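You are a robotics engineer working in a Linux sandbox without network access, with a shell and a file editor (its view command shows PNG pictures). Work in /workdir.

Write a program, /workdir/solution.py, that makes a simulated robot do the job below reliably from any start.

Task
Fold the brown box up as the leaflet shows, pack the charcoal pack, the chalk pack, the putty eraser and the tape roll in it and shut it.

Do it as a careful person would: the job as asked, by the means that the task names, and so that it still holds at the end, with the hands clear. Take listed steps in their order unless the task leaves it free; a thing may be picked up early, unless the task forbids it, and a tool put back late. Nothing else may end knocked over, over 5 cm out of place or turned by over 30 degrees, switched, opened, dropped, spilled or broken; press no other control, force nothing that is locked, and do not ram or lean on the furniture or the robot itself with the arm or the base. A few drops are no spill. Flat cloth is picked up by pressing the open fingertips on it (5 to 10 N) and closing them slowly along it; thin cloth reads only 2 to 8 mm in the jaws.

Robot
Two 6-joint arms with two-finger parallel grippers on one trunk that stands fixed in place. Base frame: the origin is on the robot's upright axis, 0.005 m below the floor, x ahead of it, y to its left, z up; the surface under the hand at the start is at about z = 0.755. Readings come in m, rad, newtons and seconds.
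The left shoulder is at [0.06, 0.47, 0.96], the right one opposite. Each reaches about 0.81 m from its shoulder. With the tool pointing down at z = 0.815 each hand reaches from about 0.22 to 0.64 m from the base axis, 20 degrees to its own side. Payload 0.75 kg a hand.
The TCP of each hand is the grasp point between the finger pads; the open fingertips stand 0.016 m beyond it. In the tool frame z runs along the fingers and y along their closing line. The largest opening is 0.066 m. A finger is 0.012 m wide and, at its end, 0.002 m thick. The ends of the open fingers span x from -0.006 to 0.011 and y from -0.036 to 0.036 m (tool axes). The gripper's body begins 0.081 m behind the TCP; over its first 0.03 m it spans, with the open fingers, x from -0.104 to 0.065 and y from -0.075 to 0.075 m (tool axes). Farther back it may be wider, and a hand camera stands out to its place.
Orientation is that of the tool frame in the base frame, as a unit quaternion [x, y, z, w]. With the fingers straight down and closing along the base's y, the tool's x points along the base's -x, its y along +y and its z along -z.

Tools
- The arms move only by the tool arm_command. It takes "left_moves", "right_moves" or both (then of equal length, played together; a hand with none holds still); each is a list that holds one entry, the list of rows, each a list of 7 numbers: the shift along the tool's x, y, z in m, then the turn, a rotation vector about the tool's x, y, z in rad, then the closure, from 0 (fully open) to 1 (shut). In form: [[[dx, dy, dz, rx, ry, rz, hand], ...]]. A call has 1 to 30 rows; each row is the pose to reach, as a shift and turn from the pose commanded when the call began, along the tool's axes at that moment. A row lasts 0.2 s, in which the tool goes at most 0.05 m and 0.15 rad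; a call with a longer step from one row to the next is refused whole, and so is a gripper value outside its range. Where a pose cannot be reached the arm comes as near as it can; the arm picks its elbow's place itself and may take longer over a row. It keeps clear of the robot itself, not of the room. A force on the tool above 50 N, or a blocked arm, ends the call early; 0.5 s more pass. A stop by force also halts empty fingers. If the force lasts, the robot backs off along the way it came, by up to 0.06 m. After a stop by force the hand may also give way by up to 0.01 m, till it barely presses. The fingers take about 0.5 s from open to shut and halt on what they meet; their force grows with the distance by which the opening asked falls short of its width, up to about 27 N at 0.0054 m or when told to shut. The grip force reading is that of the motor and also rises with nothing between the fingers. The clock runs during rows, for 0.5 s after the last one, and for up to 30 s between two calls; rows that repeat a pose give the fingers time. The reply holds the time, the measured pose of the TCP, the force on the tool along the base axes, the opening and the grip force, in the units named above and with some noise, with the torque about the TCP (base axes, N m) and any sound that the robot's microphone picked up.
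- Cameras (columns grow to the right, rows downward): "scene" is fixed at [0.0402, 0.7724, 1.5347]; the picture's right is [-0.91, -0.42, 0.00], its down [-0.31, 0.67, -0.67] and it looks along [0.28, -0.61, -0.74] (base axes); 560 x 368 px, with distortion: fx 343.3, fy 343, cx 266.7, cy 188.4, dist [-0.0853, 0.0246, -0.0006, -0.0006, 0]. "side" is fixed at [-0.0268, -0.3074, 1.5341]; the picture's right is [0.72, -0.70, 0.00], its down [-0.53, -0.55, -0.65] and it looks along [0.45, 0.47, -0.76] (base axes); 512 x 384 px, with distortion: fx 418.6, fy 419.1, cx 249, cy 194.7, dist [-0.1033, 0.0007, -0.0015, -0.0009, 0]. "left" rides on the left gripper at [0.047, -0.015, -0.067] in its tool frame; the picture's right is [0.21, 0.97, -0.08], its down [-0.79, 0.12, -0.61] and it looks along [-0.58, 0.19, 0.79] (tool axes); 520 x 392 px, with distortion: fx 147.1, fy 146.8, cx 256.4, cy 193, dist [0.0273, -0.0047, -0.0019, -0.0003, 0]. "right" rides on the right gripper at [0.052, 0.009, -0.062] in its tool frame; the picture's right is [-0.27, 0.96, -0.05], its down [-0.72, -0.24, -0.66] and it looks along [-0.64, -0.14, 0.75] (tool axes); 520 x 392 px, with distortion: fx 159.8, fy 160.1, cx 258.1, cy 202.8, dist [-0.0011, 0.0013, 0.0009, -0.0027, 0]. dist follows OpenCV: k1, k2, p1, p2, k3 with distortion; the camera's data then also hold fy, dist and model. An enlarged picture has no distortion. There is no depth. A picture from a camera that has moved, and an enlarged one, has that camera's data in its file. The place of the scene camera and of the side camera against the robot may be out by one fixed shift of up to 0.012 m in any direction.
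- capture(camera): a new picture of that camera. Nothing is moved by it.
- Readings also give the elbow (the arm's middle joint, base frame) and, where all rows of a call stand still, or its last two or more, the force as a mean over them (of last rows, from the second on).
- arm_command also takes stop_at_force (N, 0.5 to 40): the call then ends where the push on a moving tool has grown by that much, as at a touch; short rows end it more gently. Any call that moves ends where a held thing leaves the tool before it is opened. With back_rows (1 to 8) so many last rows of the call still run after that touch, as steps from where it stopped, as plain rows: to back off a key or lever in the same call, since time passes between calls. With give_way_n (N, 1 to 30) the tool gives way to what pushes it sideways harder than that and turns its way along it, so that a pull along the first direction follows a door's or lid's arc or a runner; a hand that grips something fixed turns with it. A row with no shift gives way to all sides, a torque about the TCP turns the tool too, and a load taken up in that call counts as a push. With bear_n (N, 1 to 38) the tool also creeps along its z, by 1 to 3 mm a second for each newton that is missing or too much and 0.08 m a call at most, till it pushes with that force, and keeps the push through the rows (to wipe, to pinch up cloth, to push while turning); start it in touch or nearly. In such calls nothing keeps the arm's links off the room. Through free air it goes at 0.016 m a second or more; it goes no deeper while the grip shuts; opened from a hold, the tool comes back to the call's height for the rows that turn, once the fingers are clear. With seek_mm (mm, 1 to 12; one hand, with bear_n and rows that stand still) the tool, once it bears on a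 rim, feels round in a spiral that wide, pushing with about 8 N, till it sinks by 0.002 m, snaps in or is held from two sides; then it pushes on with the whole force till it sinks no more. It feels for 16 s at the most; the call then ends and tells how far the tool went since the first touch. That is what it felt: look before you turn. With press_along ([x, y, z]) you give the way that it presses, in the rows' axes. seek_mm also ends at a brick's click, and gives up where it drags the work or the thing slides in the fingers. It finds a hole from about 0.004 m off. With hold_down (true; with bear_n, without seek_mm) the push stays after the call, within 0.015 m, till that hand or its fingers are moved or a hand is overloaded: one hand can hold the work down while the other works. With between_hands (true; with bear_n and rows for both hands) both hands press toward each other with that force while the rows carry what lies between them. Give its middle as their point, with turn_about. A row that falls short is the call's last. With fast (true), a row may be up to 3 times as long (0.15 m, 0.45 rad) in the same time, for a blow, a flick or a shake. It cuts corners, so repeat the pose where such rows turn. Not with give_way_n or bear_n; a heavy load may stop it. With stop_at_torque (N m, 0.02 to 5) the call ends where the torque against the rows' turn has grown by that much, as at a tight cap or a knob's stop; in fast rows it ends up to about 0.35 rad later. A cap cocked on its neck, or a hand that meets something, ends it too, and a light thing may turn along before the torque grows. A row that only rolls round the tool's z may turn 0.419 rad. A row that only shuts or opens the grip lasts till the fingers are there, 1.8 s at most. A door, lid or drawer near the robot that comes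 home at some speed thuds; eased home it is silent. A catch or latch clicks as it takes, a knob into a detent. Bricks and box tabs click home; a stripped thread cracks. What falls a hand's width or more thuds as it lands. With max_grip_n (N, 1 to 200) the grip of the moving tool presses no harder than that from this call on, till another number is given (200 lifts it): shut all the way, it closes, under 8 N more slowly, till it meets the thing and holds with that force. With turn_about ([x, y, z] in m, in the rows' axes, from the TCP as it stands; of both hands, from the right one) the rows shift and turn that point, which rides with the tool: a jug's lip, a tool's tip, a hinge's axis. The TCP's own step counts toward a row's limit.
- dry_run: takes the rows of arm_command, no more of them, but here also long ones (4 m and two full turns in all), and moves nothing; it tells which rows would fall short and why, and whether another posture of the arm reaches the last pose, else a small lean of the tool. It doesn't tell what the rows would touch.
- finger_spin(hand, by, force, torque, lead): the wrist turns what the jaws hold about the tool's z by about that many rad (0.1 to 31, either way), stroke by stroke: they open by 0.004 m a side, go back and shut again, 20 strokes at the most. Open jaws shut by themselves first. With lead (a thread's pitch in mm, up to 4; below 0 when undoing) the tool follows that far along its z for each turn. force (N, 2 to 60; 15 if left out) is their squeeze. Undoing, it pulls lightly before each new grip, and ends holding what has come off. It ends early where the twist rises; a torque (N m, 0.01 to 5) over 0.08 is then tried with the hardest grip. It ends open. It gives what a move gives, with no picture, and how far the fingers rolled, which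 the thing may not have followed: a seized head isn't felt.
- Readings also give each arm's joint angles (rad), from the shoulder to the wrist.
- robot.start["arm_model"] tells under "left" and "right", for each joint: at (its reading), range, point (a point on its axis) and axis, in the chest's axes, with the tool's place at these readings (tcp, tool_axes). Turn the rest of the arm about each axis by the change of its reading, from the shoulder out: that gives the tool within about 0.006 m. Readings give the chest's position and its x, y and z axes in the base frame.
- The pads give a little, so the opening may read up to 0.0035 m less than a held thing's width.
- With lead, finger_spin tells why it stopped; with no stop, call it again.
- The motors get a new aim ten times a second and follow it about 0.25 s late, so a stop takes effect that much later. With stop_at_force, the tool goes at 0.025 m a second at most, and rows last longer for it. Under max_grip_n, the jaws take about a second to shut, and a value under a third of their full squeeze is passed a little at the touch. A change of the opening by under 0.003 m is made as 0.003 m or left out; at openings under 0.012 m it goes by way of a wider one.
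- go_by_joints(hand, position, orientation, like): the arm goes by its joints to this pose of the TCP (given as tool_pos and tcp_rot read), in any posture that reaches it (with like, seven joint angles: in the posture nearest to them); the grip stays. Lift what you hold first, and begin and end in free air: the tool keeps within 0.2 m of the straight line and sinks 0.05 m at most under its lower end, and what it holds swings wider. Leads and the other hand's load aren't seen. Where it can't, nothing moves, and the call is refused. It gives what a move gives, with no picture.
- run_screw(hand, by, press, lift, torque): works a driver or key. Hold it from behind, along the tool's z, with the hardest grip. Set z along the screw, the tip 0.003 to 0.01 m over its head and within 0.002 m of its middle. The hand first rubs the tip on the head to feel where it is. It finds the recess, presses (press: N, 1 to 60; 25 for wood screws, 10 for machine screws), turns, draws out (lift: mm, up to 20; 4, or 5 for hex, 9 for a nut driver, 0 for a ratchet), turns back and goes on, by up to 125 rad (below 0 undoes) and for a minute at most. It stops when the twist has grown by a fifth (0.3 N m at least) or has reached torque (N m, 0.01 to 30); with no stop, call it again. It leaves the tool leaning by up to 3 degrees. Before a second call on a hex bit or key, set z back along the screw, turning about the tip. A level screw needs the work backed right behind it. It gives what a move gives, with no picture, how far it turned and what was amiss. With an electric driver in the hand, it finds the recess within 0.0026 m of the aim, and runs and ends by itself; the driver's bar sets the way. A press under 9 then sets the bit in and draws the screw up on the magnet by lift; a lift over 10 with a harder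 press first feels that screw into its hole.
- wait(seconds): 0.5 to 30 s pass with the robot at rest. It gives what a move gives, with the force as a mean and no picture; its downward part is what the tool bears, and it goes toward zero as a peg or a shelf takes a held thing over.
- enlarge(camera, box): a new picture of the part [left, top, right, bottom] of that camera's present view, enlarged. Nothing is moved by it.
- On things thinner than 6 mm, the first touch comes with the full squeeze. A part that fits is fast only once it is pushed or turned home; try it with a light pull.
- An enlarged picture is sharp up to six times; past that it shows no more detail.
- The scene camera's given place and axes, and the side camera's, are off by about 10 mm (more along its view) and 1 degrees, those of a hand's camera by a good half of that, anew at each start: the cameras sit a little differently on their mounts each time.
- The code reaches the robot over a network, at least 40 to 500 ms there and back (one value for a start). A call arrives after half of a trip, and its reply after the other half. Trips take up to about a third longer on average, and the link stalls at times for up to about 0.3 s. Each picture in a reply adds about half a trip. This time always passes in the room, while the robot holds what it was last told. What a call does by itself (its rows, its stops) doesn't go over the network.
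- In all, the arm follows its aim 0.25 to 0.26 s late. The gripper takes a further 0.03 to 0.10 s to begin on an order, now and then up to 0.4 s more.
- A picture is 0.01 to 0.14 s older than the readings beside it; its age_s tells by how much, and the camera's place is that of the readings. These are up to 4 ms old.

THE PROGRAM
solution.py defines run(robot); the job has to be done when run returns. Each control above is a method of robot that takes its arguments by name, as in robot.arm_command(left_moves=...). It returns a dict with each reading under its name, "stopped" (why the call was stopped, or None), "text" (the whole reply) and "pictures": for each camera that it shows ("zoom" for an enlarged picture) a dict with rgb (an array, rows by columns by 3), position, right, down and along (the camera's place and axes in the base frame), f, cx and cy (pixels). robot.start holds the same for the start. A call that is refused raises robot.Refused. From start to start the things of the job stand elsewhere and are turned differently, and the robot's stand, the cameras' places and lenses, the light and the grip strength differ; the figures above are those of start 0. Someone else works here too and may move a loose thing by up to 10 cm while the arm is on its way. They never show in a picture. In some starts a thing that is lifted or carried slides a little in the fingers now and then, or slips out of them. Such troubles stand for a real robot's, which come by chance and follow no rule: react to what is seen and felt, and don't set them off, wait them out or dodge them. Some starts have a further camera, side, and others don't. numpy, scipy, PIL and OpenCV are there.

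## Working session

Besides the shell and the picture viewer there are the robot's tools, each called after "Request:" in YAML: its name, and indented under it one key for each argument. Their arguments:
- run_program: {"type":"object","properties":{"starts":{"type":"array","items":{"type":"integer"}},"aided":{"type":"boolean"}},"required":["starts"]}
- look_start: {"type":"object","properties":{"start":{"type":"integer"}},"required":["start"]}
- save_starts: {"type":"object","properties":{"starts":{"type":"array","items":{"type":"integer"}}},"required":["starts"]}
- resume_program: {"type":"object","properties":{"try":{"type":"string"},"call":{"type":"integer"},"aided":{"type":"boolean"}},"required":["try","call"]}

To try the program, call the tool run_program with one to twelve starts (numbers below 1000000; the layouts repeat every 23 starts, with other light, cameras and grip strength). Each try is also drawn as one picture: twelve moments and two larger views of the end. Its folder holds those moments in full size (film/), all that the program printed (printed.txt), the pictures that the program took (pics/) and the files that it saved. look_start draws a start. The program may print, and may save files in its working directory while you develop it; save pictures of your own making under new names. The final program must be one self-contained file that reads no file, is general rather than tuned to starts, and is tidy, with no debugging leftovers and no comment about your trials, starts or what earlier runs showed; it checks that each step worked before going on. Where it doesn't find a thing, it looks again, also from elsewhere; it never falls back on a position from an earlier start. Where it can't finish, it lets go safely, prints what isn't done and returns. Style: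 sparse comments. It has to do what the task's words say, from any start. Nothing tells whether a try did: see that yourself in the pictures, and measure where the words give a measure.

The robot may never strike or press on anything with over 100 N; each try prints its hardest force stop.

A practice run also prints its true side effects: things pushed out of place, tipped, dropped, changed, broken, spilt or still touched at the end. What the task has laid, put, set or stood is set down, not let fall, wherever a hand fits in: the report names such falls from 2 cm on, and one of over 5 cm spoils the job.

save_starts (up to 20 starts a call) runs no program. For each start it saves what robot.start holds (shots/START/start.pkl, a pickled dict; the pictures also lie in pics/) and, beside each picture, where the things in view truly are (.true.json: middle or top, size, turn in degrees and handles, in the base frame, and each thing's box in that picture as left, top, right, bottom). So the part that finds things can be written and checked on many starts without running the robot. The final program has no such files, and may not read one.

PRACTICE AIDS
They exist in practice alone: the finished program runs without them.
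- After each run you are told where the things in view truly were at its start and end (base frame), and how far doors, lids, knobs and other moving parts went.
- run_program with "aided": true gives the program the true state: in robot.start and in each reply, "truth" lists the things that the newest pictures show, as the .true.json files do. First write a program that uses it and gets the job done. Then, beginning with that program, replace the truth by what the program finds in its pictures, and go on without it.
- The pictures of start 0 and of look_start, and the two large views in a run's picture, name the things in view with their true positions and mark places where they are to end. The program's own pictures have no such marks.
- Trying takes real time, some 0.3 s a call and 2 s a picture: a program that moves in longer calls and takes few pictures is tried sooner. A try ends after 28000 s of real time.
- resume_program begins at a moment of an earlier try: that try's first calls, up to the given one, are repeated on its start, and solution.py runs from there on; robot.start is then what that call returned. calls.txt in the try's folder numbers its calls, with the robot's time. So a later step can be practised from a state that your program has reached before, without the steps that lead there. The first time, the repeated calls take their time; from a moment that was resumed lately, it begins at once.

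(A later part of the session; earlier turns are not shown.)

```bash
cd /workdir && cat src/pack.py
```

```text
BEARINGS = np.array([rot(EZ * a * DEG) @ EX for a in range(0, 180, 15)])
Slot = namedtuple('Slot', 'cost low high arm grip held place', defaults=[None] * 4)


def extent(thing, T):
    """Where the thing, placed at T, begins and ends along each of the bearings."""
    half = thing.size[0] / 2 if thing.round else np.abs(BEARINGS @ T[:3, :3]) @ thing.size / 2
    return BEARINGS @ T[:3, 3] - half, BEARINGS @ T[:3, 3] + half


def apart(low, high, other_low, other_high):
    return np.maximum(low - other_high, other_low - high).max(-1)


def width_in(thing, grip):
    across = np.abs(grip[:2, 1])
    skew = 0 if thing.round else math.atan2(across.min(), across.max())
    return thing.size[across.argmax()] / math.cos(skew) + 17 * MM * math.tan(skew)


def grips(thing, awkward):
    """Hand poses in the thing's own frame, each with a cost: before the jaws shut, and once they have squared the thing up."""
    variants = product((0, 12, -12, 24, -24, 34, -34), (0, 0.18, -0.18)) if awkward and not thing.round else [(0, 0)]
    turns = range(0, 360, 30 if thing.round else 90)
    for turn, (skew, shift), pitch, roll in product(turns, variants, range(-56, 57, 8), (0, 7, -7, 14, -14, 20, -20)):
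        R = rot(EZ * (turn + skew) * DEG) @ rot(EY * pitch * DEG) @ rot(EX * roll * DEG) @ np.diag([-1., 1, -1])
        width = width_in(thing, R)
        height = 2.5 * MM + 8.5 * MM * abs(R[2, 0]) + (width / 2 + 5 * MM) * abs(R[2, 1])
        if width < 60 * MM and width * abs(R[2, 1]) < thing.size[2] - 6 * MM:
            T = pose(R, R[:, 2] * [6 * MM, 6 * MM, 0] + EZ * (height - thing.size[2] / 2) - R @ TIP)
            middle = shift * thing.size * (rot(EZ * turn * DEG) @ EX)
            cost = (pitch / 45) ** 2 + (roll / 12) ** 2 + abs(skew) / 10 + 12 * abs(shift)
            yield cost, pose(None, middle) @ T, pose(rot(-EZ * skew * DEG), middle) @ T


class Loader(Folder):
    moves, fresh, doubted = (), False, np.zeros(3)

    def extent_in_box(self, name):
        return extent(self.things[name], inv(self.box.T) @ self.things[name].T)

    def packed(self, name):
        low, high = self.extent_in_box(name)
        return (low[[0, 6]] > -81 * MM).all() and (high[[0, 6]] < [81 * MM, 93 * MM]).all()

    def lone_clearance(self, arm):
        other = self.other(arm)
        return self.clearance_test(arm, True, beside=[other.solve(self.home(other))])

    def finger_room(self, name, T):
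        """How far to open round a thing, and the room that this leaves between the fingertips and anything else."""
        width = width_in(self.things[name], inv(self.things[name].T) @ T)

        def room(slack):
            tips = apply(T, np.array([(x * MM, f * (width / 2 + slack), 10 * MM) for x in (-6, 2, 11) for f in (-1, 1)]))
            return min([slack] + [t.distance(tips).min() - 4 * MM for k, t in self.things.items() if k != name])

        slack = max(np.minimum(np.arange(3, 12) * MM, (FULL_GAP - width) / 2), key=room)
        return width + 2 * slack, room(slack)

    def slots(self, name, awkward, at_once=False):
        """For places in the box, the best way to bring the thing there in one grip. Unless at once, its neighbours may have to go first."""
        thing, found, holds = self.things[name], [], []
        tests = {arm: self.lone_clearance(arm) for arm in (self.left, self.right)}
        walls = self.box.frames()[1:], PANEL_LOW[1:], PANEL_HIGH[1:]
        for cost, grip, held in grips(thing, awkward):
            T, gap = thing.T @ grip, width_in(thing, grip) + 10 * MM
            hand = SPHERES[:, :3] + np.outer(SPHERES[:, 4] * gap, EY)
            for arm, test in tests.items():
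                ease = self.ease(arm, [T, raised(T, 60)], gap, test)
                if ease > 0 and (solid_distance(*walls, apply(T, hand)) > SPHERES[:, 3]).all():
                    room = self.finger_room(name, T)[1] / MM
                    cramped = 0.4 * max(0, 5 - room) + 20 * (at_once and room <= 0)
                    holds.append((cost + cramped - 0.5 * ease, arm, grip, held, apply(held, hand), apply(held, -EZ * arm.kin.HAND), arm.kin.shoulder))
        if not holds:
            return found
        costs, arms, picks, poses, hands, wrists, shoulders = map(np.array, zip(*sorted(holds, key=lambda hold: hold[0])))
        for u, v, yaw in product(range(-50, 51, 10), range(-58, 73, 10), range(0, 360, 60 if thing.round else 15)):
            place = pose(rot(EZ * yaw * DEG), [u * MM, v * MM, HALF_CARD + thing.size[2] / 2])
            (low, high), there = extent(thing, place), self.box.T @ place
            if low[[0, 6]].min() < -76 * MM or high[0] > 76 * MM or high[6] > 85 * MM:
                continue
            within = np.flatnonzero(np.linalg.norm(apply(there, wrists) - shoulders, axis=1) < 0.592)[:60]
            room = solid_distance(*walls, apply(there, hands[within].reshape(-1, 3))).reshape(-1, len(SPHERES)) - SPHERES[:, 3]
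            for i in within[room.min(1) > 3 * MM][:8]:
                if self.ease(arms[i], [there @ poses[i], raised(there @ poses[i], 60)], 0, tests[arms[i]]) > 0.2:
                    found.append(Slot(costs[i], low, high, arms[i], picks[i], poses[i], place))
                    break
        return found

    def arrange(self, repack):
        """A slot for each thing within reach, well apart from the others. To repack is to move things that are in the way."""
        slots = {}
        for name in self.things:
            stay = [Slot(-3.0, *self.extent_in_box(name))] if self.packed(name) else []
            if repack:
                moves = self.slots(name, not stay, True)
            else:
                moves = [] if stay else self.slots(name, False) or self.slots(name, True)
            slots |= {name: stay + moves} if stay + moves else {}
        tables = {name: [np.array([s[i] for s in found]) for i in range(3)] for name, found in slots.items()}
        best = math.inf, {}
        for _ in range(500):
            plan, shares = {}, {}
            for noise, name in product((2, 0, 0), self.chance.permutation(list(slots))):
                cost, low, high = tables[name]
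                crowding = sum(np.maximum(20 - apart(low, high, s.low, s.high) / MM, 0) ** 2 / 40 for k, s in plan.items() if k != name) + 0 * cost
                i = np.argmin(cost + crowding + self.chance.uniform(0, noise, len(cost)))
                plan[name], shares[name] = slots[name][i], cost[i] + crowding[i] / 2
            best = min(best, (sum(shares.values()), plan), key=lambda b: b[0])
        return sorted([(str(name), slot) for name, slot in best[1].items() if slot.arm], key=lambda move: -move[1].cost)

    def viable(self, name, slot):
        pick, put = self.things[name].T @ slot.grip, self.box.T @ slot.place @ slot.held
        gaps = width_in(self.things[name], slot.grip) + 10 * MM, 0
        return (all(self.ease(slot.arm, [T, raised(T, 60)], gap, self.lone_clearance(slot.arm)) > -0.2 for T, gap in zip((pick, put), gaps))
                and self.finger_room(name, pick)[1] > 0
                and all(apart(slot.low, slot.high, *self.extent_in_box(k)) > 5 * MM for k in self.things if k != name))

    def next_move(self):
        for attempt in range(3):
            self.moves = self.arrange(attempt == 2) if attempt else self.moves
            for i, move in enumerate(self.moves):
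                if self.viable(*move):
                    return self.moves.pop(i)
        raise OutOfReach('no hand can bring the remaining things into the box')

    def check_place(self, name, arm):
        """A last look from the hand. Glare can mislead it, so a place that was doubted and then measured again is trusted."""
        views, thing = [self.snapshot(arm)], self.things[name]
        seen, clearness = fit_thing(views, name, thing, self.box, 20)
        bare = vote(views, self.box, apply(thing.T, thing.outline() * [0.7, 0.7, 1])[None], board_green).mean()
        if clearness > 0.5 and np.linalg.norm((thing.T - seen.T)[:3, 3]) < 9 * MM:
            thing.T = blend(thing.T, seen.T, 0.7)
        elif (clearness > 0.75 or bare > 0.25) and np.linalg.norm(thing.T[:3, 3] - self.doubted) > 9 * MM:
            self.doubted = thing.T[:3, 3]
            raise Trouble(f'the {name} is no longer there')

    def pick_up(self, name, slot):
        arm, rig, thing = slot.arm, self.rig, self.things[name]
        self.park(self.other(arm))
        self.travel(arm, raised(thing.T @ slot.grip, 55), FULL_GAP)
        self.check_place(name, arm)
        T, width = thing.T @ slot.grip, width_in(thing, slot.grip)
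        gap = self.finger_room(name, T)[0]
        rig.move(arm, [raised(T, 24)], gap, rest=2)
        if arm.error()[2] > -9 * MM:
            rig.settle(arm, axes=(1, 1, 0.5))
            rig.move(arm, [T], step=3 * MM)
        if arm.error()[2] > -8 * MM:
            rig.move(arm, [T], 0, rest=6, max_grip_n=10)
        if arm.gap or not thing.size[:2].min() - 8 * MM < arm.opening < width + 8 * MM:
            rig.move(arm, [T], gap, rest=2)
            raise Trouble(f'the {name} is not in the fingers')

    def transfer(self, name, slot):
        arm, rig = slot.arm, self.rig
        self.pick_up(name, slot)
        width = arm.opening
        self.rise(arm, 55)
        thing, T = self.things.pop(name), self.box.T @ slot.place @ slot.held
        arm.load = apply(inv(slot.held), -thing.outline())
        if arm.opening > width - 8 * MM:
            self.approach(arm, raised(T, 1), 0, 60, 24)
        if arm.opening < width - 8 * MM:
            raise Trouble(f'the {name} slipped out of the fingers')
        if arm.error()[2] < -6 * MM:  # an end rests on a wall
            T = pose(None, -10 * MM * self.way(*np.sign(slot.place[:2, 3]))) @ T
            rig.move(arm, [raised(T, 8), raised(T, 1)], step=3 * MM)
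        rig.move(arm, [raised(T, -1)], push=-2 * EZ, rest=1)
        rig.move(arm, [raised(T, 1)], arm.opening + 11 * MM, rest=3)
        arm.load = np.zeros((0, 3))
        self.rise(arm, 65)
        self.things[name] = Thing(self.box.T @ slot.place, thing.size, thing.round)

    def pack(self, count):
        """Goes on until so many of the things lie in the box."""
        if not any(map(self.packed, self.things)):
            self.bring_to(PACK_STATION)
        for _ in range(5):
            if not self.fresh:
                self.look_for_things()
            self.fresh = sum(map(self.packed, self.things)) >= count
            if self.fresh:
                return
            self.far_limit = max(self.far_limit, *[t.T[0, 3] + 0.05 for t in self.things.values()])
            self.transfer(*self.next_move())
        raise Trouble('the things do not stay in the box')
```

```bash
cd /workdir && cat src/arm.py && ls runs/094_start201 && cat runs/094_start201/printed.txt | tail -20 && head -c 1500 runs/094_start201/calls.txt
```

```text
class Trouble(Exception):
    pass


class Stopped(Trouble):
    pass


class OutOfReach(Trouble):
    pass


def small(x):
    return pose(rot(x[3:6]), x[:3])


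FULL_GAP = 65.9 * MM
TIP = np.array([2.5, 0, 16]) * MM


class Arm:
    """Plans in true poses. Sag and friction of the soft joints are fed forward."""
    SAG = np.array([0, 3.15, 1.8, 17, 12, 0]) * 1e-3
    DRY = np.array([2.9, 9.5, 8, 3.4, 4.6, 4.2]) * 1e-3
    LOADED = np.array([0, 1.4, 0, 0, 0, 0]) * 1e-3
    STIFFNESS = np.array([43, 265, 227, 78, 37, 10.4])
    load, adrift = np.zeros((0, 3)), False

    def __init__(self, name, start):
        self.name = name
        self.kin = Kinematics(start['arm_model'][name], start['chest position'])
        self.offsets, self.mount = np.zeros(6), np.zeros(6)
        self.way, self.trim = np.zeros(6), np.zeros(6)
        self.shoulder_bias, self.preload, self.push = np.zeros(2), np.zeros(6), np.zeros(3)
        self.command = self.aim = None
        self.take(start)
        self.gap = self.opening
        self.camera = apply(inv(self.read) @ Camera(start['pictures'][name]).T, -12 * MM * EZ)

    def take(self, reply):
        n = self.name
        self.read = pose(Rotation.from_quat(reply[n + '_tcp_rot']).as_matrix(), reply[n + '_tool_pos'])
        self.q = np.delete(reply[n + '_joint angles'], 2)
        self.opening = reply[n + '_opening']
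        self.force = np.array(reply[n + '_ft_force'])

    def correction(self, q):
        return self.kin.forward(q + self.offsets) @ inv(self.kin.forward(q))

    @property
    def tool(self):
        return self.correction(self.q) @ self.read

    @property
    def goal(self):
        return self.kin.forward(self.aim)

    def blockers(self):
        """Spheres that cover what the arm hides from a camera."""
        T, _, joints = self.kin.chain(self.q + self.offsets)
        hand = [(2.5 - 0.08 * d, f * (self.opening / MM / 2 + 0.3 * d + 1), 16 - d, 5 + 0.28 * d) for d in range(2, 75, 6) for f in (-1, 1)]
        hand = np.array(hand + [(0, y, -100, 30) for y in (-50, 0, 50)] + [(-85, 0, -112, 35), (52, 0, -78, 18), (0, 0, -150, 42)]) * MM
        links = [(*(a + (b - a) * s), 0.045) for a, b in zip(joints[1:3], joints[2:4]) for s in np.linspace(0, 1, 7)]
        return np.vstack([np.c_[apply(T, hand[:, :3]), hand[:, 3]], links])

    def gravity(self, q):
        T, axes, points = self.kin.chain(q)
        torque = np.zeros(6)
        for mass, p, n in ((0.79, 0.3 * points[1] + 0.7 * points[2], 2), (0.73, 0.38 * points[2] + 0.62 * points[3], 3),
                           (0.75, points[3] + 0.075 * T[:3, 2], 6)):
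            torque[:n] += np.sum(np.cross(p - points[:n], -9.81 * mass * EZ) * axes[:n], 1)
        return torque

    def solve(self, T):
        if self.kin.margin(T) <= 0:
            raise OutOfReach(f'the {self.name} hand cannot reach {np.round(T[:3, 3], 3)}')
        return self.kin.inverse(T)

    def torque(self, q, push):
        return self.kin.jacobian(q).T @ np.r_[push, np.cross(self.kin.forward(q)[:3, :3] @ TIP, push)]

    def step_to(self, q, push):
        dq = (q - self.aim) / 0.0006
        torque = self.torque(q, push)
        preload = torque / self.STIFFNESS
        self.way = np.clip(self.way + dq + (preload - self.preload) / 0.004, -1, 1)
        self.aim, self.preload, self.push = q, preload, push
        g = self.gravity(q)
        lag = self.SAG * g - self.way * (self.DRY + self.LOADED * np.abs(g - torque))
        lag[1] += self.shoulder_bias @ [1, self.way[1]]
        T = self.kin.forward(q - self.offsets - lag + preload)
        return pose(rot(self.trim[3:]) @ T[:3, :3], T[:3, 3] + self.trim[:3])

    def halted(self):
        q = self.kin.inverse(self.read)
        self.command, self.adrift = self.kin.forward(q - self.SAG * self.gravity(q)), True

    def relax(self):
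        """Takes the present posture for the aim."""
        self.aim = self.q + self.offsets
        self.trim, self.preload, self.push = np.zeros(6), np.zeros(6), np.zeros(3)

    def error(self):
        goal, tool = self.goal, self.tool
        return np.r_[goal[:3, 3] - tool[:3, 3], rotvec(goal[:3, :3] @ tool[:3, :3].T)]


class Rig:
    def __init__(self, robot):
        self.robot = robot
        self.left, self.right = Arm('left', robot.start), Arm('right', robot.start)
        self.arms = {'left': self.left, 'right': self.right}
        self.heard = ''

    def take(self, reply):
        for arm in self.arms.values():
            arm.take(reply)
        self.heard += reply['text']

    def anchor(self, arm, T):
        """Rows are relative to the last command; only this call sets it outright."""
        self.take(self.robot.go_by_joints(hand=arm.name, position=T[:3, 3].tolist(), like=np.insert(arm.q, 2, 0).tolist(),
                                          orientation=Rotation.from_matrix(T[:3, :3]).as_quat().tolist()))
        arm.command, arm.adrift = T, False

    def refresh(self, arm):
        if arm.adrift:
            with suppress(self.robot.Refused):
                self.anchor(arm, arm.command)

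    def play(self, tracks, **options):
        """tracks: per arm, equally many (joint angles, finger gap, push)."""
        aims = [{arm: (arm.step_to(q, push), gap) for arm, (q, gap, push) in zip(tracks, steps)} for steps in zip(*tracks.values())]
        while aims:
            aims, options = self.send(aims, options), {}

    def send(self, aims, options):
        """One call toward these aims (per arm: command and gap); gives those that are left. A stop resets the commands of both arms."""
        rows, last = [], {arm: (arm.command, arm.gap) for arm in self.arms.values()}
        for aim in aims:
            moves = [inv(last[arm][0]) @ T for arm, (T, _) in aim.items()]
            n = 1 + int(max(max(np.linalg.norm(D[:3, 3]) / 0.048, np.linalg.norm(rotvec(D[:3, :3])) / 0.145) for D in moves))
            rows += [{arm: (blend(last[arm][0], T, (i + 1) / n), gap) for arm, (T, gap) in aim.items()} for i in range(n)]
            last |= aim
        part, moves = rows[:30], {}
        for arm in part[0]:
            steps = [(inv(arm.command) @ row[arm][0], row[arm][1]) for row in part]
            moves[arm.name + '_moves'] = [[[*D[:3, 3].tolist(), *rotvec(D[:3, :3]).tolist(), float(np.clip(1 - gap / FULL_GAP, 0, 1))]
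                                           for D, gap in steps]]
        reply = self.robot.arm_command(**moves, **options)
        self.take(reply)
        for arm, aim in part[-1].items():
            arm.command, arm.gap = aim
        short = 'out of reach' in reply['text']
        for arm in last if reply['stopped'] else part[0] if short else ():
            arm.halted()
        if short or reply['stopped'] and 'held thing' not in reply['stopped']:
            raise Stopped(reply['stopped'] or 'a hand fell short of its path')
        if not reply['stopped']:
            return rows[30:]
        done = int(re.search(r'row (\d+)', reply['stopped']).group(1))
        return [last | row for row in rows[min(done, len(rows) - 1):]]

    def line(self, arm, poses, gap=None, step=10 * MM, rest=0, push=(0, 0, 0)):
        track, A, now, push = [], arm.goal, arm.gap, np.array(push, float)
        gaps = gap if np.ndim(gap) else [arm.gap if gap is None else gap] * len(poses)
        for B, g in zip(poses, gaps):
            D = inv(A) @ B
            n = 1 + int(max(np.linalg.norm(D[:3, 3]) / step, np.linalg.norm(rotvec(D[:3, :3])) / min(0.12, 15 * step)))
            track += [(arm.solve(blend(A, B, (i + 1) / n)), now + (g - now) * (i + 1) / n, push) for i in range(n)]
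            A, now = B, g
        return track + track[-1:] * rest

    def move(self, arm, poses, gap=None, step=10 * MM, rest=0, push=(0, 0, 0), **options):
        self.play({arm: self.line(arm, poses, gap, step, rest, push)}, **options)

    def steer(self, goals, steps=3):
        """A short move of several hands against a springy load that also makes up for their last miss. goals: per arm (pose, gap, push)."""
        for arm in goals:
            arm.trim[:3] += 0.8 * np.clip(arm.error()[:3], -6 * MM, 6 * MM)
        self.play({arm: [(arm.solve(blend(arm.goal, T, s)), arm.gap + s * (gap - arm.gap), arm.push + s * (push - arm.push))
                         for s in np.arange(1, steps + 1) / steps] for arm, (T, gap, push) in goals.items()})

    def swing(self, arm, postures, gap=None):
        track, q0 = [], arm.aim
        for q1 in postures:
            if q1 is q0 and track:
                continue
            shift = np.linalg.norm((arm.kin.forward(q1) - arm.kin.forward(q0))[:3, 3])
            n = 1 + int(max(np.linalg.norm(q1 - q0) / 0.13, shift / 0.035))
            track += [(q0 + (q1 - q0) * (i + 1) / n, arm.gap if gap is None else gap, np.zeros(3)) for i in range(n)]
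            q0, swept = q1, abs(q1[1] - q0[1])
        arm.trim = np.zeros(6)
        self.play({arm: track + track[-1:] * 2})
        if swept > 0.05:
            miss = -arm.error()[2] / arm.kin.jacobian(arm.q)[2, 1]
            arm.shoulder_bias += 0.2 * np.clip(miss, -0.008, 0.008) * np.array([1, arm.way[1]])

    def pause(self, arm):
        self.play({arm: [(arm.aim, arm.gap, arm.push)] * 2})

    def nudge(self, arm, twist):
        J = arm.kin.jacobian(arm.aim)
        dq = J.T @ np.linalg.solve(J @ J.T + 1e-5 * np.eye(6), twist)
        arm.way = np.clip(arm.way + dq / 0.0006, -1, 1)
        arm.trim += twist
        self.pause(arm)

    def settle(self, arm, tolerance=0.8 * MM, axes=(1, 1, 1), tries=3):
        for _ in range(tries):
            e = arm.error()[:3] * axes
            if np.abs(e).max() < tolerance:
                break
            self.nudge(arm, np.r_[np.clip(e, -0.01, 0.01), 0, 0, 0])


def hand_pose(tip, closing, lean=(0, 0, 0), finger=0, gap=0.0):
    """Tool pose with a fingertip (0: their middle) at tip. The jaws close along closing; the wrist leans toward lean by its length."""
    y = unit([closing[0], closing[1], 0])
    R = rot(np.cross(EZ, lean)) @ np.c_[np.cross(y, -EZ), y, -EZ]
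    return pose(R, tip - R @ (TIP + EY * finger * gap / 2))
calls.txt
film
film.png
pics
printed.txt
solution.py
1 0.9 s go_by_joints
2 1.7 s go_by_joints
3 4.4 s arm_command
4 6.3 s arm_command
5 6.6 s capture
6 6.8 s enlarge
7 7.1 s enlarge
8 14.0 s arm_command
9 14.1 s capture
10 20.9 s arm_command
11 21.0 s capture
12 25.2 s arm_command
13 25.4 s capture
14 29.1 s arm_command
15 29.2 s capture
16 34.0 s arm_command
17 34.1 s capture
18 40.9 s arm_command
19 41.8 s arm_command
20 41.9 s capture
21 48.3 s arm_command
22 48.5 s capture
23 53.6 s arm_command
24 53.8 s capture
25 57.5 s arm_command
26 62.0 s arm_command
27 62.2 s capture
28 66.7 s arm_command
29 66.9 s capture
30 72.3 s arm_command
31 72.5 s capture
32 76.8 s arm_command
33 76.9 s capture
34 79.9 s arm_command
35 80.1 s capture
36 84.3 s arm_command
37 84.4 s capture
38 84.7 s enlarge
39 85.0 s enlarge
40 96.4 s arm_command
41 96.6 s capture
42 98.6 s arm_command
43 98.8 s capture
44 103.5 s arm_command
45 110.1 s arm_command
46 111.6 s arm_command
47 112.6 s arm_command
48 113.7 s arm_command
49 114.8 s arm_command
50 116.1 s arm_command
51 117.0 s arm_command
52 117.8 s arm_command
53 118.7 s arm_command
54 119.5 s arm_command
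55 120.5 s arm_command
56 122.3 s arm_command
57 126.8 s arm_command
58 129.9 s arm_command
59 131.4 s arm_command
60 132.4 s arm_command
61 133.3 s arm_command
62 134.2 s arm_command
63 135.1 s arm_command
64 136.0 s arm_command
65 137.0 s arm_command
66 138.8 s arm_command
67 141.3 s arm_command
68 142.8 s arm_command
69 143.9 s arm_command
70 145.0 s arm_command
71 146.0 s arm_command
72 147.1
```

```bash
cd /workdir && for s in 201 209 210 200; do echo == $s; grep -n "max_grip_n" runs/094_start$s/calls.txt | cut -c1-200 | tail -12; done
```

```text
== 201
== 209
== 210
== 200
```

```bash
cd /workdir && cat build.py && cat src/e3.py && cat logs.sh && python3 build.py src/e3.py && wc -l solution.py
```

```text
import sys,glob,pickle,os
# build.py exp.py [checkpoint file [call]]
parts=[l.strip() for l in open('src/ORDER')]
s=''.join(open(f'src/{p}.py').read() for p in parts)
if len(sys.argv)>1:
    s+=open('src/dev.py').read()
    s+='\nCHECK=%r\n'%(open(glob.glob(sys.argv[2])[0]).read() if len(sys.argv)>2 else None)
    if len(sys.argv)>3:
        rec=[r for r in pickle.load(open(os.path.dirname(glob.glob(sys.argv[2])[0])+'/rec.pkl','rb')) if r[0]==int(sys.argv[3])]
        s+='REC=pickle.loads(%r)\n'%pickle.dumps(rec)
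    s+=open(sys.argv[1]).read()
open('solution.py','w').write(s)
compile(s,'solution.py','exec')
def experiment(J,rig,L,R,spy):
    flow(J); J.stand_back()
    J.dwell(20); snap(J,'end',J.at(0,0,50),0.16,('scene',)); print('#END',fmt(spy.ang))
n=$(ls -d /workdir/runs/*/ | sort | tail -1 | sed 's/.*runs.\([0-9]*\)_.*/\1/'); for d in /workdir/runs/${n}_*; do echo "== $(basename $d)"; grep -E "${1:-.}" $d/log.txt | tail -n ${2:-200} | cut -c1-${3:-200}; done
2327 solution.py
```

Request:
run_program:
  starts: [201,209,210,204,205,207]
  aided: true

```text
start 201: the program ran to its end; ended at 2160 s after 956 calls; force stops 1, the hardest at 50 N; side effects: kit charcoal broken; picture: runs/095_start201/film.png
truly, at the start (base frame, m): brown box middle [0.441, 0.307, 0.754], turned 4.0 degrees; charcoal pack middle [0.618, 0.036, 0.771], turned 110.0 degrees; brown box inside top [0.441, 0.309, 0.756], turned 4.0 degrees; chalk pack middle [0.548, -0.001, 0.77], turned -97.0 degrees; putty eraser middle [0.477, -0.033, 0.769], turned -158.0 degrees; tape roll middle [0.412, -0.042, 0.771], turned 166.0 degrees; narrow green board middle [0.512, -0.006, 0.757], turned -67.0 degrees; brown box left front ear middle [0.336, 0.178, 0.754], turned to -0.0 degrees (shut 90.0, open 0.0); red drape middle [0.552, -0.208, 0.771], its own corners [[0.517, -0.199, 0.753], [0.485, -0.275, 0.77], [0.637, -0.253, 0.753], [0.557, -0.117, 0.753]], 28% lying open; brown box left side middle [0.327, 0.299, 0.754], turned to 0.0 degrees (shut 90.0, open 0.0); brown box front wall middle [0.449, 0.188, 0.754], turned to -0.0 degrees (shut 90.0, open 0.0); brown box wall top middle [0.451, 0.163, 0.754], turned to 0.0 degrees (shut 90.0, open 0.0); brown box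 inner wall middle [0.453, 0.137, 0.754], turned to 0.0 degrees (shut 90.0, open 0.0); brown box left back ear middle [0.319, 0.418, 0.754], turned to 0.0 degrees (shut 90.0, open 0.0); brown box right front ear middle [0.563, 0.194, 0.754], turned to -0.0 degrees (shut 90.0, open 0.0); brown box back wall middle [0.433, 0.426, 0.754], turned to -0.0 degrees (shut 90.0, open 0.0)
truly, at the end (base frame, m): brown box middle [0.407, 0.158, 0.754], turned 5.0 degrees; charcoal pack middle [0.419, 0.219, 0.765], turned -167.0 degrees; brown box inside top [0.407, 0.159, 0.756], turned 5.0 degrees; chalk pack middle [0.381, 0.126, 0.764], turned -84.0 degrees; brown box left back ear middle [0.333, 0.245, 0.777], turned to 89.4 degrees (shut 90.0, open 0.0); brown box back wall middle [0.399, 0.255, 0.777], turned to 87.4 degrees (shut 90.0, open 0.0); brown box left lid wing middle [0.322, 0.155, 0.778], turned to 95.9 degrees (shut 90.0, open 0.0); brown box left side middle [0.316, 0.149, 0.777], turned to 89.6 degrees (shut 90.0, open 0.0); brown box lid middle [0.407, 0.165, 0.796], turned to 94.7 degrees (shut 90.0, open 0.0); brown box right back ear middle [0.465, 0.257, 0.777], turned to 89.4 degrees (shut 90.0, open 0.0); brown box wall top middle [0.416, 0.064, 0.799], turned to 92.2 degrees (shut 90.0, open 0.0); brown box left front ear middle [0.353, 0.059, 0.777], turned to 89.6 degrees (shut 90.0, open 0.0); brown box right lid wing middle [0.493, 0.17, 0.778], turned to 93.2 degrees (shut 90.0, open 0.0); brown box right side middle [0.499, 0.166, 0.777], turned to 89.6 degrees (shut 90.0, open 0.0); brown box lid flap middle [0.415, 0.073, 0.774], turned to 84.9 degrees (shut 90.0, open 0.0); brown box inner wall middle [0.415, 0.068, 0.777], turned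 to 86.9 degrees (shut 90.0, open 0.0)
truly, parts that move: brown box left front ear turns from 90 (shut) to 0 (open) degrees: -0 at the start, -3.6 to 146.1 on the way, 89.6 at the end; brown box left side turns from 90 (shut) to 0 (open) degrees: 0 at the start, -0.3 to 137.1 on the way, 89.6 at the end; brown box front wall turns from 90 (shut) to 0 (open) degrees: -0 at the start, -2.8 to 91.8 on the way, 89.4 at the end; brown box wall top turns from 90 (shut) to 0 (open) degrees: 0 at the start, -0.1 to 93.7 on the way, 92.2 at the end; brown box inner wall turns from 90 (shut) to 0 (open) degrees: 0 at the start, 0 to 127.9 on the way, 86.9 at the end; brown box left back ear turns from 90 (shut) to 0 (open) degrees: 0 at the start, -6.9 to 145.6 on the way, 89.4 at the end; brown box right front ear turns from 90 (shut) to 0 (open) degrees: -0 at the start, -3 to 145.7 on the way, 89.6 at the end; brown box back wall turns from 90 (shut) to 0 (open) degrees: -0 at the start, -1.2 to 90.5 on the way, 87.4 at the end

start 209: the program ran to its end; ended at 1852 s after 786 calls; force stops 0; side effects: kit charcoal broken; picture: runs/095_start209/film.png
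truly, at the start (base frame, m): brown box middle [0.425, 0.055, 0.745], turned -12.0 degrees; charcoal pack middle [0.48, -0.273, 0.76], turned 85.0 degrees; brown box inside top [0.426, 0.057, 0.746], turned -12.0 degrees; chalk pack middle [0.393, -0.245, 0.76], turned -92.0 degrees; putty eraser middle [0.332, -0.24, 0.759], turned -142.0 degrees; tape roll middle [0.276, -0.197, 0.76], turned 174.0 degrees; red drape middle [0.322, -0.421, 0.762], its own corners [[0.293, -0.4, 0.744], [0.235, -0.459, 0.76], [0.382, -0.494, 0.744], [0.361, -0.339, 0.744]], 28% lying open; wooden tray middle [0.514, -0.467, 0.757], turned -102.0 degrees; narrow green board middle [0.378, -0.236, 0.747], turned -105.0 degrees; brown box left side middle [0.314, 0.078, 0.745], turned to 0.0 degrees (shut 90.0, open 0.0); brown box left front ear middle [0.289, -0.041, 0.745], turned to -0.0 degrees (shut 90.0, open 0.0); brown box left back ear middle [0.338, 0.194, 0.745], turned to 0.0 degrees (shut 90.0, open 0.0); brown box front wall middle [0.401, -0.062, 0.745], turned to -0.0 degrees (shut 90.0, open 0.0); brown box wall top middle [0.396, -0.087, 0.745], turned to 0.0 degrees (shut 90.0, open 0.0); brown box back wall middle [0.45, 0.172, 0.745], turned to -0.0 degrees (shut 90.0, open 0.0); brown box inner wall middle [0.391, -0.112, 0.745], turned to 0.0 degrees (shut 90.0, open 0.0)
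truly, at the end (base frame, m): brown box middle [0.394, 0.004, 0.745], turned 0.0 degrees; charcoal pack middle [0.377, 0.047, 0.755], turned 30.0 degrees; brown box inside top [0.394, 0.006, 0.746], turned 0.0 degrees; chalk pack middle [0.421, 0.015, 0.755], turned -150.0 degrees; putty eraser middle [0.435, -0.045, 0.754], turned -150.0 degrees; tape roll middle [0.353, -0.047, 0.755], turned -52.0 degrees; red drape middle [0.322, -0.421, 0.762], its own corners [[0.293, -0.4, 0.744], [0.235, -0.459, 0.76], [0.382, -0.494, 0.744], [0.361, -0.339, 0.744]], 28% lying open; narrow green board middle [0.378, -0.236, 0.747], turned -105.0 degrees; brown box left back ear middle [0.328, 0.097, 0.767], turned to 89.4 degrees (shut 90.0, open 0.0); brown box wall top middle [0.394, -0.09, 0.79], turned to 92.1 degrees (shut 90.0, open 0.0); brown box left front ear middle [0.331, -0.089, 0.768], turned to 89.6 degrees (shut 90.0, open 0.0); brown box back wall middle [0.394, 0.102, 0.767], turned to 87.6 degrees (shut 90.0, open 0.0); brown box front wall middle [0.394, -0.093, 0.767], turned to 89.4 degrees (shut 90.0, open 0.0); brown box inner wall middle [0.394, -0.086, 0.767], turned to 87.0 degrees (shut 90.0, open 0.0); brown box lid flap middle [0.394, -0.081, 0.765], turned to 85.2 degrees (shut 90.0, open 0.0); brown box right back ear middle [0.46, 0.097, 0.767], turned to 89.4 degrees (shut 90.0, open 0.0)
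truly, parts that move: brown box left side turns from 90 (shut) to 0 (open) degrees: 0 at the start, -0.2 to 137.2 on the way, 89.5 at the end; brown box left front ear turns from 90 (shut) to 0 (open) degrees: -0 at the start, -3.9 to 145.4 on the way, 89.6 at the end; brown box left back ear turns from 90 (shut) to 0 (open) degrees: 0 at the start, -4.1 to 146 on the way, 89.4 at the end; brown box front wall turns from 90 (shut) to 0 (open) degrees: -0 at the start, -2.6 to 90.8 on the way, 89.4 at the end; brown box wall top turns from 90 (shut) to 0 (open) degrees: 0 at the start, -0.1 to 93.8 on the way, 92.1 at the end; brown box back wall turns from 90 (shut) to 0 (open) degrees: -0 at the start, -2.1 to 90.5 on the way, 87.6 at the end; brown box inner wall turns from 90 (shut) to 0 (open) degrees: 0 at the start, 0 to 127.1 on the way, 87 at the end; brown box right side turns from 90 (shut) to 0 (open) degrees: 0 at the start, 0 to 138.1 on the way, 89.6 at the end

start 210: the program ran to its end; ended at 2049 s after 800 calls; force stops 0; side effects: kit charcoal broken; picture: runs/095_start210/film.png
truly, at the start (base frame, m): brown box middle [0.51, 0.186, 0.755], turned -5.0 degrees; charcoal pack middle [0.556, -0.102, 0.769], turned -97.0 degrees; brown box inside top [0.511, 0.187, 0.756], turned -5.0 degrees; chalk pack middle [0.482, -0.124, 0.77], turned -99.0 degrees; putty eraser middle [0.417, -0.101, 0.769], turned -161.0 degrees; tape roll middle [0.329, -0.13, 0.77], turned 32.0 degrees; brown box left front ear middle [0.386, 0.075, 0.755], turned to -0.0 degrees (shut 90.0, open 0.0); brown box left side middle [0.397, 0.196, 0.755], turned to 0.0 degrees (shut 90.0, open 0.0); brown box front wall middle [0.5, 0.067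, 0.755], turned to -0.0 degrees (shut 90.0, open 0.0); brown box wall top middle [0.497, 0.041, 0.755], turned to -0.0 degrees (shut 90.0, open 0.0); brown box inner wall middle [0.495, 0.016, 0.755], turned to 0.0 degrees (shut 90.0, open 0.0); brown box left back ear middle [0.408, 0.314, 0.755], turned to 0.0 degrees (shut 90.0, open 0.0); narrow green board middle [0.458, -0.114, 0.757], turned -83.0 degrees; brown box back wall middle [0.521, 0.304, 0.755], turned to -0.0 degrees (shut 90.0, open 0.0); brown box right front ear middle [0.613, 0.054, 0.755], turned to -0.0 degrees (shut 90.0, open 0.0); brown box right side middle [0.624, 0.175, 0.755], turned to 0.0 degrees (shut 90.0, open 0.0)
truly, at the end (base frame, m): brown box middle [0.393, 0.06, 0.755], turned 6.0 degrees; charcoal pack middle [0.447, 0.045, 0.765], turned -85.0 degrees; brown box inside top [0.393, 0.062, 0.756], turned 6.0 degrees; chalk pack middle [0.364, 0.047, 0.765], turned -174.0 degrees; putty eraser middle [0.359, -0.002, 0.765], turned -174.0 degrees; tape roll middle [0.366, 0.109, 0.765], turned -18.0 degrees; brown box left back ear middle [0.317, 0.146, 0.777], turned to 89.4 degrees (shut 90.0, open 0.0); red drape middle [0.437, -0.332, 0.772], its own corners [[0.405, -0.315, 0.754], [0.357, -0.383, 0.77], [0.509, -0.391, 0.754], [0.461, -0.243, 0.754]], 29% lying open; brown box back wall middle [0.383, 0.157, 0.777], turned to 87.5 degrees (shut 90.0, open 0.0); brown box right back ear middle [0.449, 0.16, 0.777], turned to 89.4 degrees (shut 90.0, open 0.0); brown box lid middle [0.392, 0.067, 0.796], turned to 94.6 degrees (shut 90.0, open 0.0); brown box left lid wing middle [0.308, 0.056, 0.779], turned to 96.6 degrees (shut 90.0, open 0.0); brown box left side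 middle [0.302, 0.05, 0.777], turned to 89.5 degrees (shut 90.0, open 0.0); brown box left front ear middle [0.341, -0.039, 0.777], turned to 89.6 degrees (shut 90.0, open 0.0); brown box wall top middle [0.403, -0.033, 0.8], turned to 92.3 degrees (shut 90.0, open 0.0); narrow green board middle [0.459, -0.114, 0.757], turned -83.0 degrees
truly, parts that move: brown box left front ear turns from 90 (shut) to 0 (open) degrees: -0 at the start, -2.9 to 145.7 on the way, 89.6 at the end; brown box left side turns from 90 (shut) to 0 (open) degrees: 0 at the start, -0.2 to 136.4 on the way, 89.5 at the end; brown box front wall turns from 90 (shut) to 0 (open) degrees: -0 at the start, -1.4 to 90.7 on the way, 89.4 at the end; brown box wall top turns from 90 (shut) to 0 (open) degrees: -0 at the start, -0.1 to 93.9 on the way, 92.3 at the end; brown box inner wall turns from 90 (shut) to 0 (open) degrees: 0 at the start, 0 to 127.7 on the way, 86.8 at the end; brown box left back ear turns from 90 (shut) to 0 (open) degrees: 0 at the start, -3 to 145.4 on the way, 89.4 at the end; brown box back wall turns from 90 (shut) to 0 (open) degrees: -0 at the start, -1.8 to 90.5 on the way, 87.5 at the end; brown box right front ear turns from 90 (shut) to 0 (open) degrees: -0 at the start, -4.2 to 145.7 on the way, 89.6 at the end

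start 204: the program ran to its end; ended at 2518 s after 1172 calls; force stops 1, the hardest at 50 N; side effects: none; picture: runs/095_start204/film.png
truly, at the start (base frame, m): brown box middle [0.505, 0.205, 0.758], turned 20.0 degrees; charcoal pack middle [0.662, -0.155, 0.773], turned -84.0 degrees; brown box inside top [0.504, 0.207, 0.759], turned 20.0 degrees; chalk pack middle [0.601, -0.154, 0.772], turned 93.0 degrees; putty eraser middle [0.513, -0.141, 0.773], turned 14.0 degrees; tape roll middle [0.435, -0.096, 0.773], turned -49.0 degrees; brown box left side middle [0.397, 0.167, 0.758], turned to 0.0 degrees (shut 90.0, open 0.0); brown box left front ear middle [0.438, 0.052, 0.758], turned to 0.0 degrees (shut 90.0, open 0.0); brown box left back ear middle [0.358, 0.278, 0.758], turned to 0.0 degrees (shut 90.0, open 0.0); half bush middle [0.536, -0.699, 0.765], turned -150.0 degrees; brown box front wall middle [0.545, 0.093, 0.758], turned to -0.0 degrees (shut 90.0, open 0.0); brown box back wall middle [0.465, 0.317, 0.758], turned to -0.0 degrees (shut 90.0, open 0.0); brown box wall top middle [0.554, 0.068, 0.758], turned to -0.0 degrees (shut 90.0, open 0.0); half bush middle [0.598, -0.644, 0.765], turned -94.0 degrees; brown box inner wall middle [0.562, 0.044, 0.758], turned to 0.0 degrees (shut 90.0, open 0.0); brown box left lid wing middle [0.327, 0.392, 0.758], turned to 0.0 degrees (shut 90.0, open 0.0)
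truly, at the end (base frame, m): brown box middle [0.457, 0.062, 0.758], turned -2.0 degrees; charcoal pack middle [0.497, 0.087, 0.768], turned -81.0 degrees; brown box inside top [0.457, 0.063, 0.759], turned -2.0 degrees; chalk pack middle [0.453, 0.034, 0.768], turned 101.0 degrees; putty eraser middle [0.403, 0.014, 0.768], turned 104.0 degrees; tape roll middle [0.417, 0.114, 0.768], turned -110.0 degrees; brown box left back ear middle [0.395, 0.158, 0.78], turned to 89.4 degrees (shut 90.0, open 0.0); brown box back wall middle [0.461, 0.159, 0.78], turned to 87.4 degrees (shut 90.0, open 0.0); red drape middle [0.505, -0.328, 0.774], its own corners [[0.474, -0.311, 0.757], [0.424, -0.376, 0.773], [0.575, -0.391, 0.757], [0.533, -0.241, 0.757]], 28% lying open; brown box left lid wing middle [0.372, 0.07, 0.782], turned to 96.1 degrees (shut 90.0, open 0.0); brown box left side middle [0.365, 0.065, 0.78], turned to 89.5 degrees (shut 90.0, open 0.0); brown box lid middle [0.457, 0.069, 0.799], turned to 94.7 degrees (shut 90.0, open 0.0); brown box right back ear middle [0.527, 0.152, 0.78], turned to 89.4 degrees (shut 90.0, open 0.0); brown box left front ear middle [0.39, -0.029, 0.78], turned to 89.6 degrees (shut 90.0, open 0.0); brown box wall top middle [0.453, -0.032, 0.803], turned to 91.9 degrees (shut 90.0, open 0.0)
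truly, parts that move: brown box left side turns from 90 (shut) to 0 (open) degrees: 0 at the start, -0.1 to 136.1 on the way, 89.5 at the end; brown box left front ear turns from 90 (shut) to 0 (open) degrees: 0 at the start, -2.4 to 147.8 on the way, 89.6 at the end; brown box left back ear turns from 90 (shut) to 0 (open) degrees: 0 at the start, -2.5 to 145.3 on the way, 89.4 at the end; brown box front wall turns from 90 (shut) to 0 (open) degrees: -0 at the start, -3.7 to 90.7 on the way, 89.4 at the end; brown box back wall turns from 90 (shut) to 0 (open) degrees: -0 at the start, -1.7 to 90.5 on the way, 87.4 at the end; brown box wall top turns from 90 (shut) to 0 (open) degrees: -0 at the start, -0 to 93.8 on the way, 91.9 at the end; brown box inner wall turns from 90 (shut) to 0 (open) degrees: 0 at the start, 0 to 130.8 on the way, 87.2 at the end; brown box left lid wing turns from 90 (shut) to 0 (open) degrees: 0 at the start, 0 to 162.5 on the way, 96.1 at the end

start 205: the program ran to its end; ended at 588 s after 349 calls; force stops 0; side effects: kit box is still touched; picture: runs/095_start205/film.png
truly, at the start (base frame, m): brown box middle [0.475, 0.168, 0.754], turned 14.0 degrees; charcoal pack middle [0.656, -0.211, 0.77], turned -120.0 degrees; brown box inside top [0.475, 0.17, 0.756], turned 14.0 degrees; chalk pack middle [0.563, -0.229, 0.769], turned 68.0 degrees; putty eraser middle [0.474, -0.268, 0.769], turned -52.0 degrees; tape roll middle [0.413, -0.238, 0.77], turned -159.0 degrees; brown box left side middle [0.365, 0.14, 0.754], turned to 0.0 degrees (shut 90.0, open 0.0); brown box left front ear middle [0.395, 0.022, 0.754], turned to -0.0 degrees (shut 90.0, open 0.0); brown box left back ear middle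 [0.336, 0.255, 0.754], turned to 0.0 degrees (shut 90.0, open 0.0); brown box front wall middle [0.505, 0.052, 0.754], turned to -0.0 degrees (shut 90.0, open 0.0); brown box wall top middle [0.511, 0.027, 0.754], turned to -0.0 degrees (shut 90.0, open 0.0); brown box back wall middle [0.446, 0.283, 0.754], turned to -0.0 degrees (shut 90.0, open 0.0); brown box inner wall middle [0.517, 0.003, 0.754], turned to 0.0 degrees (shut 90.0, open 0.0); brown box left lid wing middle [0.316, 0.371, 0.754], turned to 0.0 degrees (shut 90.0, open 0.0); brown box right side middle [0.586, 0.196, 0.754], turned to 0.0 degrees (shut 90.0, open 0.0); brown box right front ear middle [0.616, 0.078, 0.754], turned to -0.0 degrees (shut 90.0, open 0.0)
truly, at the end (base frame, m): brown box middle [0.299, 0.085, 0.807], turned -37.0 degrees; charcoal pack middle [0.656, -0.211, 0.77], turned -120.0 degrees; brown box inside top [0.3, 0.087, 0.809], turned -37.0 degrees; chalk pack middle [0.563, -0.229, 0.769], turned 68.0 degrees; putty eraser middle [0.474, -0.268, 0.769], turned -52.0 degrees; tape roll middle [0.413, -0.238, 0.77], turned -159.0 degrees; brown box back wall middle [0.368, 0.18, 0.786], turned to 2.4 degrees (shut 90.0, open 0.0); brown box right side middle [0.39, 0.017, 0.796], turned to 1.0 degrees (shut 90.0, open 0.0); brown box left side middle [0.212, 0.153, 0.829], turned to 24.9 degrees (shut 90.0, open 0.0); brown box right back ear middle [0.458, 0.111, 0.773], turned to 0.1 degrees (shut 90.0, open 0.0); brown box left back ear middle [0.281, 0.248, 0.807], turned to 0.7 degrees (shut 90.0, open 0.0); brown box front wall middle [0.23, -0.009, 0.83], turned to 1.0 degrees (shut 90.0, open 0.0); brown box right front ear middle [0.319, -0.08, 0.819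], turned to 1.0 degrees (shut 90.0, open 0.0); brown box wall top middle [0.215, -0.03, 0.835], turned to 0.3 degrees (shut 90.0, open 0.0); brown box left front ear middle [0.142, 0.057, 0.852], turned to -0.0 degrees (shut 90.0, open 0.0); brown box lid middle [0.436, 0.271, 0.774], turned to 2.8 degrees (shut 90.0, open 0.0)
truly, parts that move: brown box left side turns from 90 (shut) to 0 (open) degrees: 0 at the start, -0.2 to 58.1 on the way, 24.9 at the end; brown box left front ear turns from 90 (shut) to 0 (open) degrees: -0 at the start, -0 to 0.2 on the way, -0 at the end; brown box left back ear turns from 90 (shut) to 0 (open) degrees: 0 at the start, -6.7 to 19.2 on the way, 0.7 at the end; brown box front wall turns from 90 (shut) to 0 (open) degrees: -0 at the start, -0 to 1 on the way, 1 at the end; brown box wall top turns from 90 (shut) to 0 (open) degrees: -0 at the start, -0 to 0.3 on the way, 0.3 at the end; brown box back wall turns from 90 (shut) to 0 (open) degrees: -0 at the start, -1.9 to 2.5 on the way, 2.4 at the end; brown box inner wall turns from 90 (shut) to 0 (open) degrees: 0 at the start, 0 to 0.1 on the way, 0.1 at the end; brown box left lid wing turns from 90 (shut) to 0 (open) degrees: 0 at the start, 0 to 0.1 on the way, 0.1 at the end

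start 207: the program ran to its end; ended at 2702 s after 1041 calls; force stops 0; side effects: none; picture: runs/095_start207/film.png
truly, at the start (base frame, m): brown box middle [0.468, 0.219, 0.756], turned 13.0 degrees; charcoal pack middle [0.326, -0.111, 0.771], turned 107.0 degrees; brown box inside top [0.468, 0.221, 0.758], turned 13.0 degrees; chalk pack middle [0.409, -0.101, 0.771], turned 160.0 degrees; putty eraser middle [0.484, -0.08, 0.771], turned 111.0 degrees; tape roll middle [0.576, -0.013, 0.771], turned -128.0 degrees; brown box left side middle [0.357, 0.193, 0.756], turned to 0.0 degrees (shut 90.0, open 0.0); brown box left front ear middle [0.386, 0.074, 0.756], turned to -0.0 degrees (shut 90.0, open 0.0); narrow green board middle [0.447, -0.073, 0.758], turned 108.0 degrees; brown box left back ear middle [0.33, 0.308, 0.756], turned to 0.0 degrees (shut 90.0, open 0.0); brown box front wall middle [0.496, 0.103, 0.756], turned to -0.0 degrees (shut 90.0, open 0.0); brown box wall top middle [0.502, 0.078, 0.756], turned to -0.0 degrees (shut 90.0, open 0.0); brown box inner wall middle [0.508, 0.053, 0.756], turned to 0.0 degrees (shut 90.0, open 0.0); red drape middle [0.419, -0.323, 0.773], its own corners [[0.386, -0.309, 0.755], [0.342, -0.379, 0.772], [0.495, -0.379, 0.755], [0.438, -0.234, 0.755]], 28% lying open; brown box back wall middle [0.44, 0.335, 0.756], turned to -0.0 degrees (shut 90.0, open 0.0); brown box right side middle [0.579, 0.246, 0.756], turned to 0.0 degrees (shut 90.0, open 0.0)
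truly, at the end (base frame, m): brown box middle [0.385, 0.097, 0.756], turned 7.0 degrees; charcoal pack middle [0.372, 0.161, 0.766], turned 8.0 degrees; brown box inside top [0.385, 0.099, 0.758], turned 7.0 degrees; chalk pack middle [0.349, 0.062, 0.766], turned 96.0 degrees; putty eraser middle [0.425, 0.045, 0.766], turned -174.0 degrees; tape roll middle [0.417, 0.11, 0.767], turned -81.0 degrees; brown box left back ear middle [0.308, 0.182, 0.779], turned to 89.4 degrees (shut 90.0, open 0.0); brown box back wall middle [0.373, 0.194, 0.779], turned to 87.4 degrees (shut 90.0, open 0.0); red drape middle [0.419, -0.323, 0.773], its own corners [[0.386, -0.309, 0.755], [0.342, -0.379, 0.772], [0.495, -0.379, 0.755], [0.438, -0.234, 0.755]], 28% lying open; brown box lid middle [0.385, 0.104, 0.798], turned to 94.7 degrees (shut 90.0, open 0.0); brown box right back ear middle [0.44, 0.198, 0.779], turned to 89.4 degrees (shut 90.0, open 0.0); brown box left lid wing middle [0.3, 0.091, 0.78], turned to 96.5 degrees (shut 90.0, open 0.0); brown box left side middle [0.294, 0.086, 0.779], turned to 89.5 degrees (shut 90.0, open 0.0); brown box right lid wing middle [0.469, 0.112, 0.78], turned to 96.2 degrees (shut 90.0, open 0.0); brown box right side middle [0.476, 0.109, 0.779], turned to 89.6 degrees (shut 90.0, open 0.0); brown box left front ear middle [0.334, -0.003, 0.779], turned to 89.6 degrees (shut 90.0, open 0.0)
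truly, parts that move: brown box left side turns from 90 (shut) to 0 (open) degrees: 0 at the start, 0 to 136.4 on the way, 89.5 at the end; brown box left front ear turns from 90 (shut) to 0 (open) degrees: -0 at the start, -2.3 to 145.5 on the way, 89.6 at the end; brown box left back ear turns from 90 (shut) to 0 (open) degrees: 0 at the start, -2.5 to 144.9 on the way, 89.4 at the end; brown box front wall turns from 90 (shut) to 0 (open) degrees: -0 at the start, -2.3 to 90.7 on the way, 89.4 at the end; brown box wall top turns from 90 (shut) to 0 (open) degrees: -0 at the start, -0 to 93.9 on the way, 92.2 at the end; brown box inner wall turns from 90 (shut) to 0 (open) degrees: 0 at the start, 0 to 132.5 on the way, 86.9 at the end; brown box back wall turns from 90 (shut) to 0 (open) degrees: -0 at the start, -3.9 to 90.5 on the way, 87.4 at the end; brown box right side turns from 90 (shut) to 0 (open) degrees: 0 at the start, 0 to 136.6 on the way, 89.6 at the end
```

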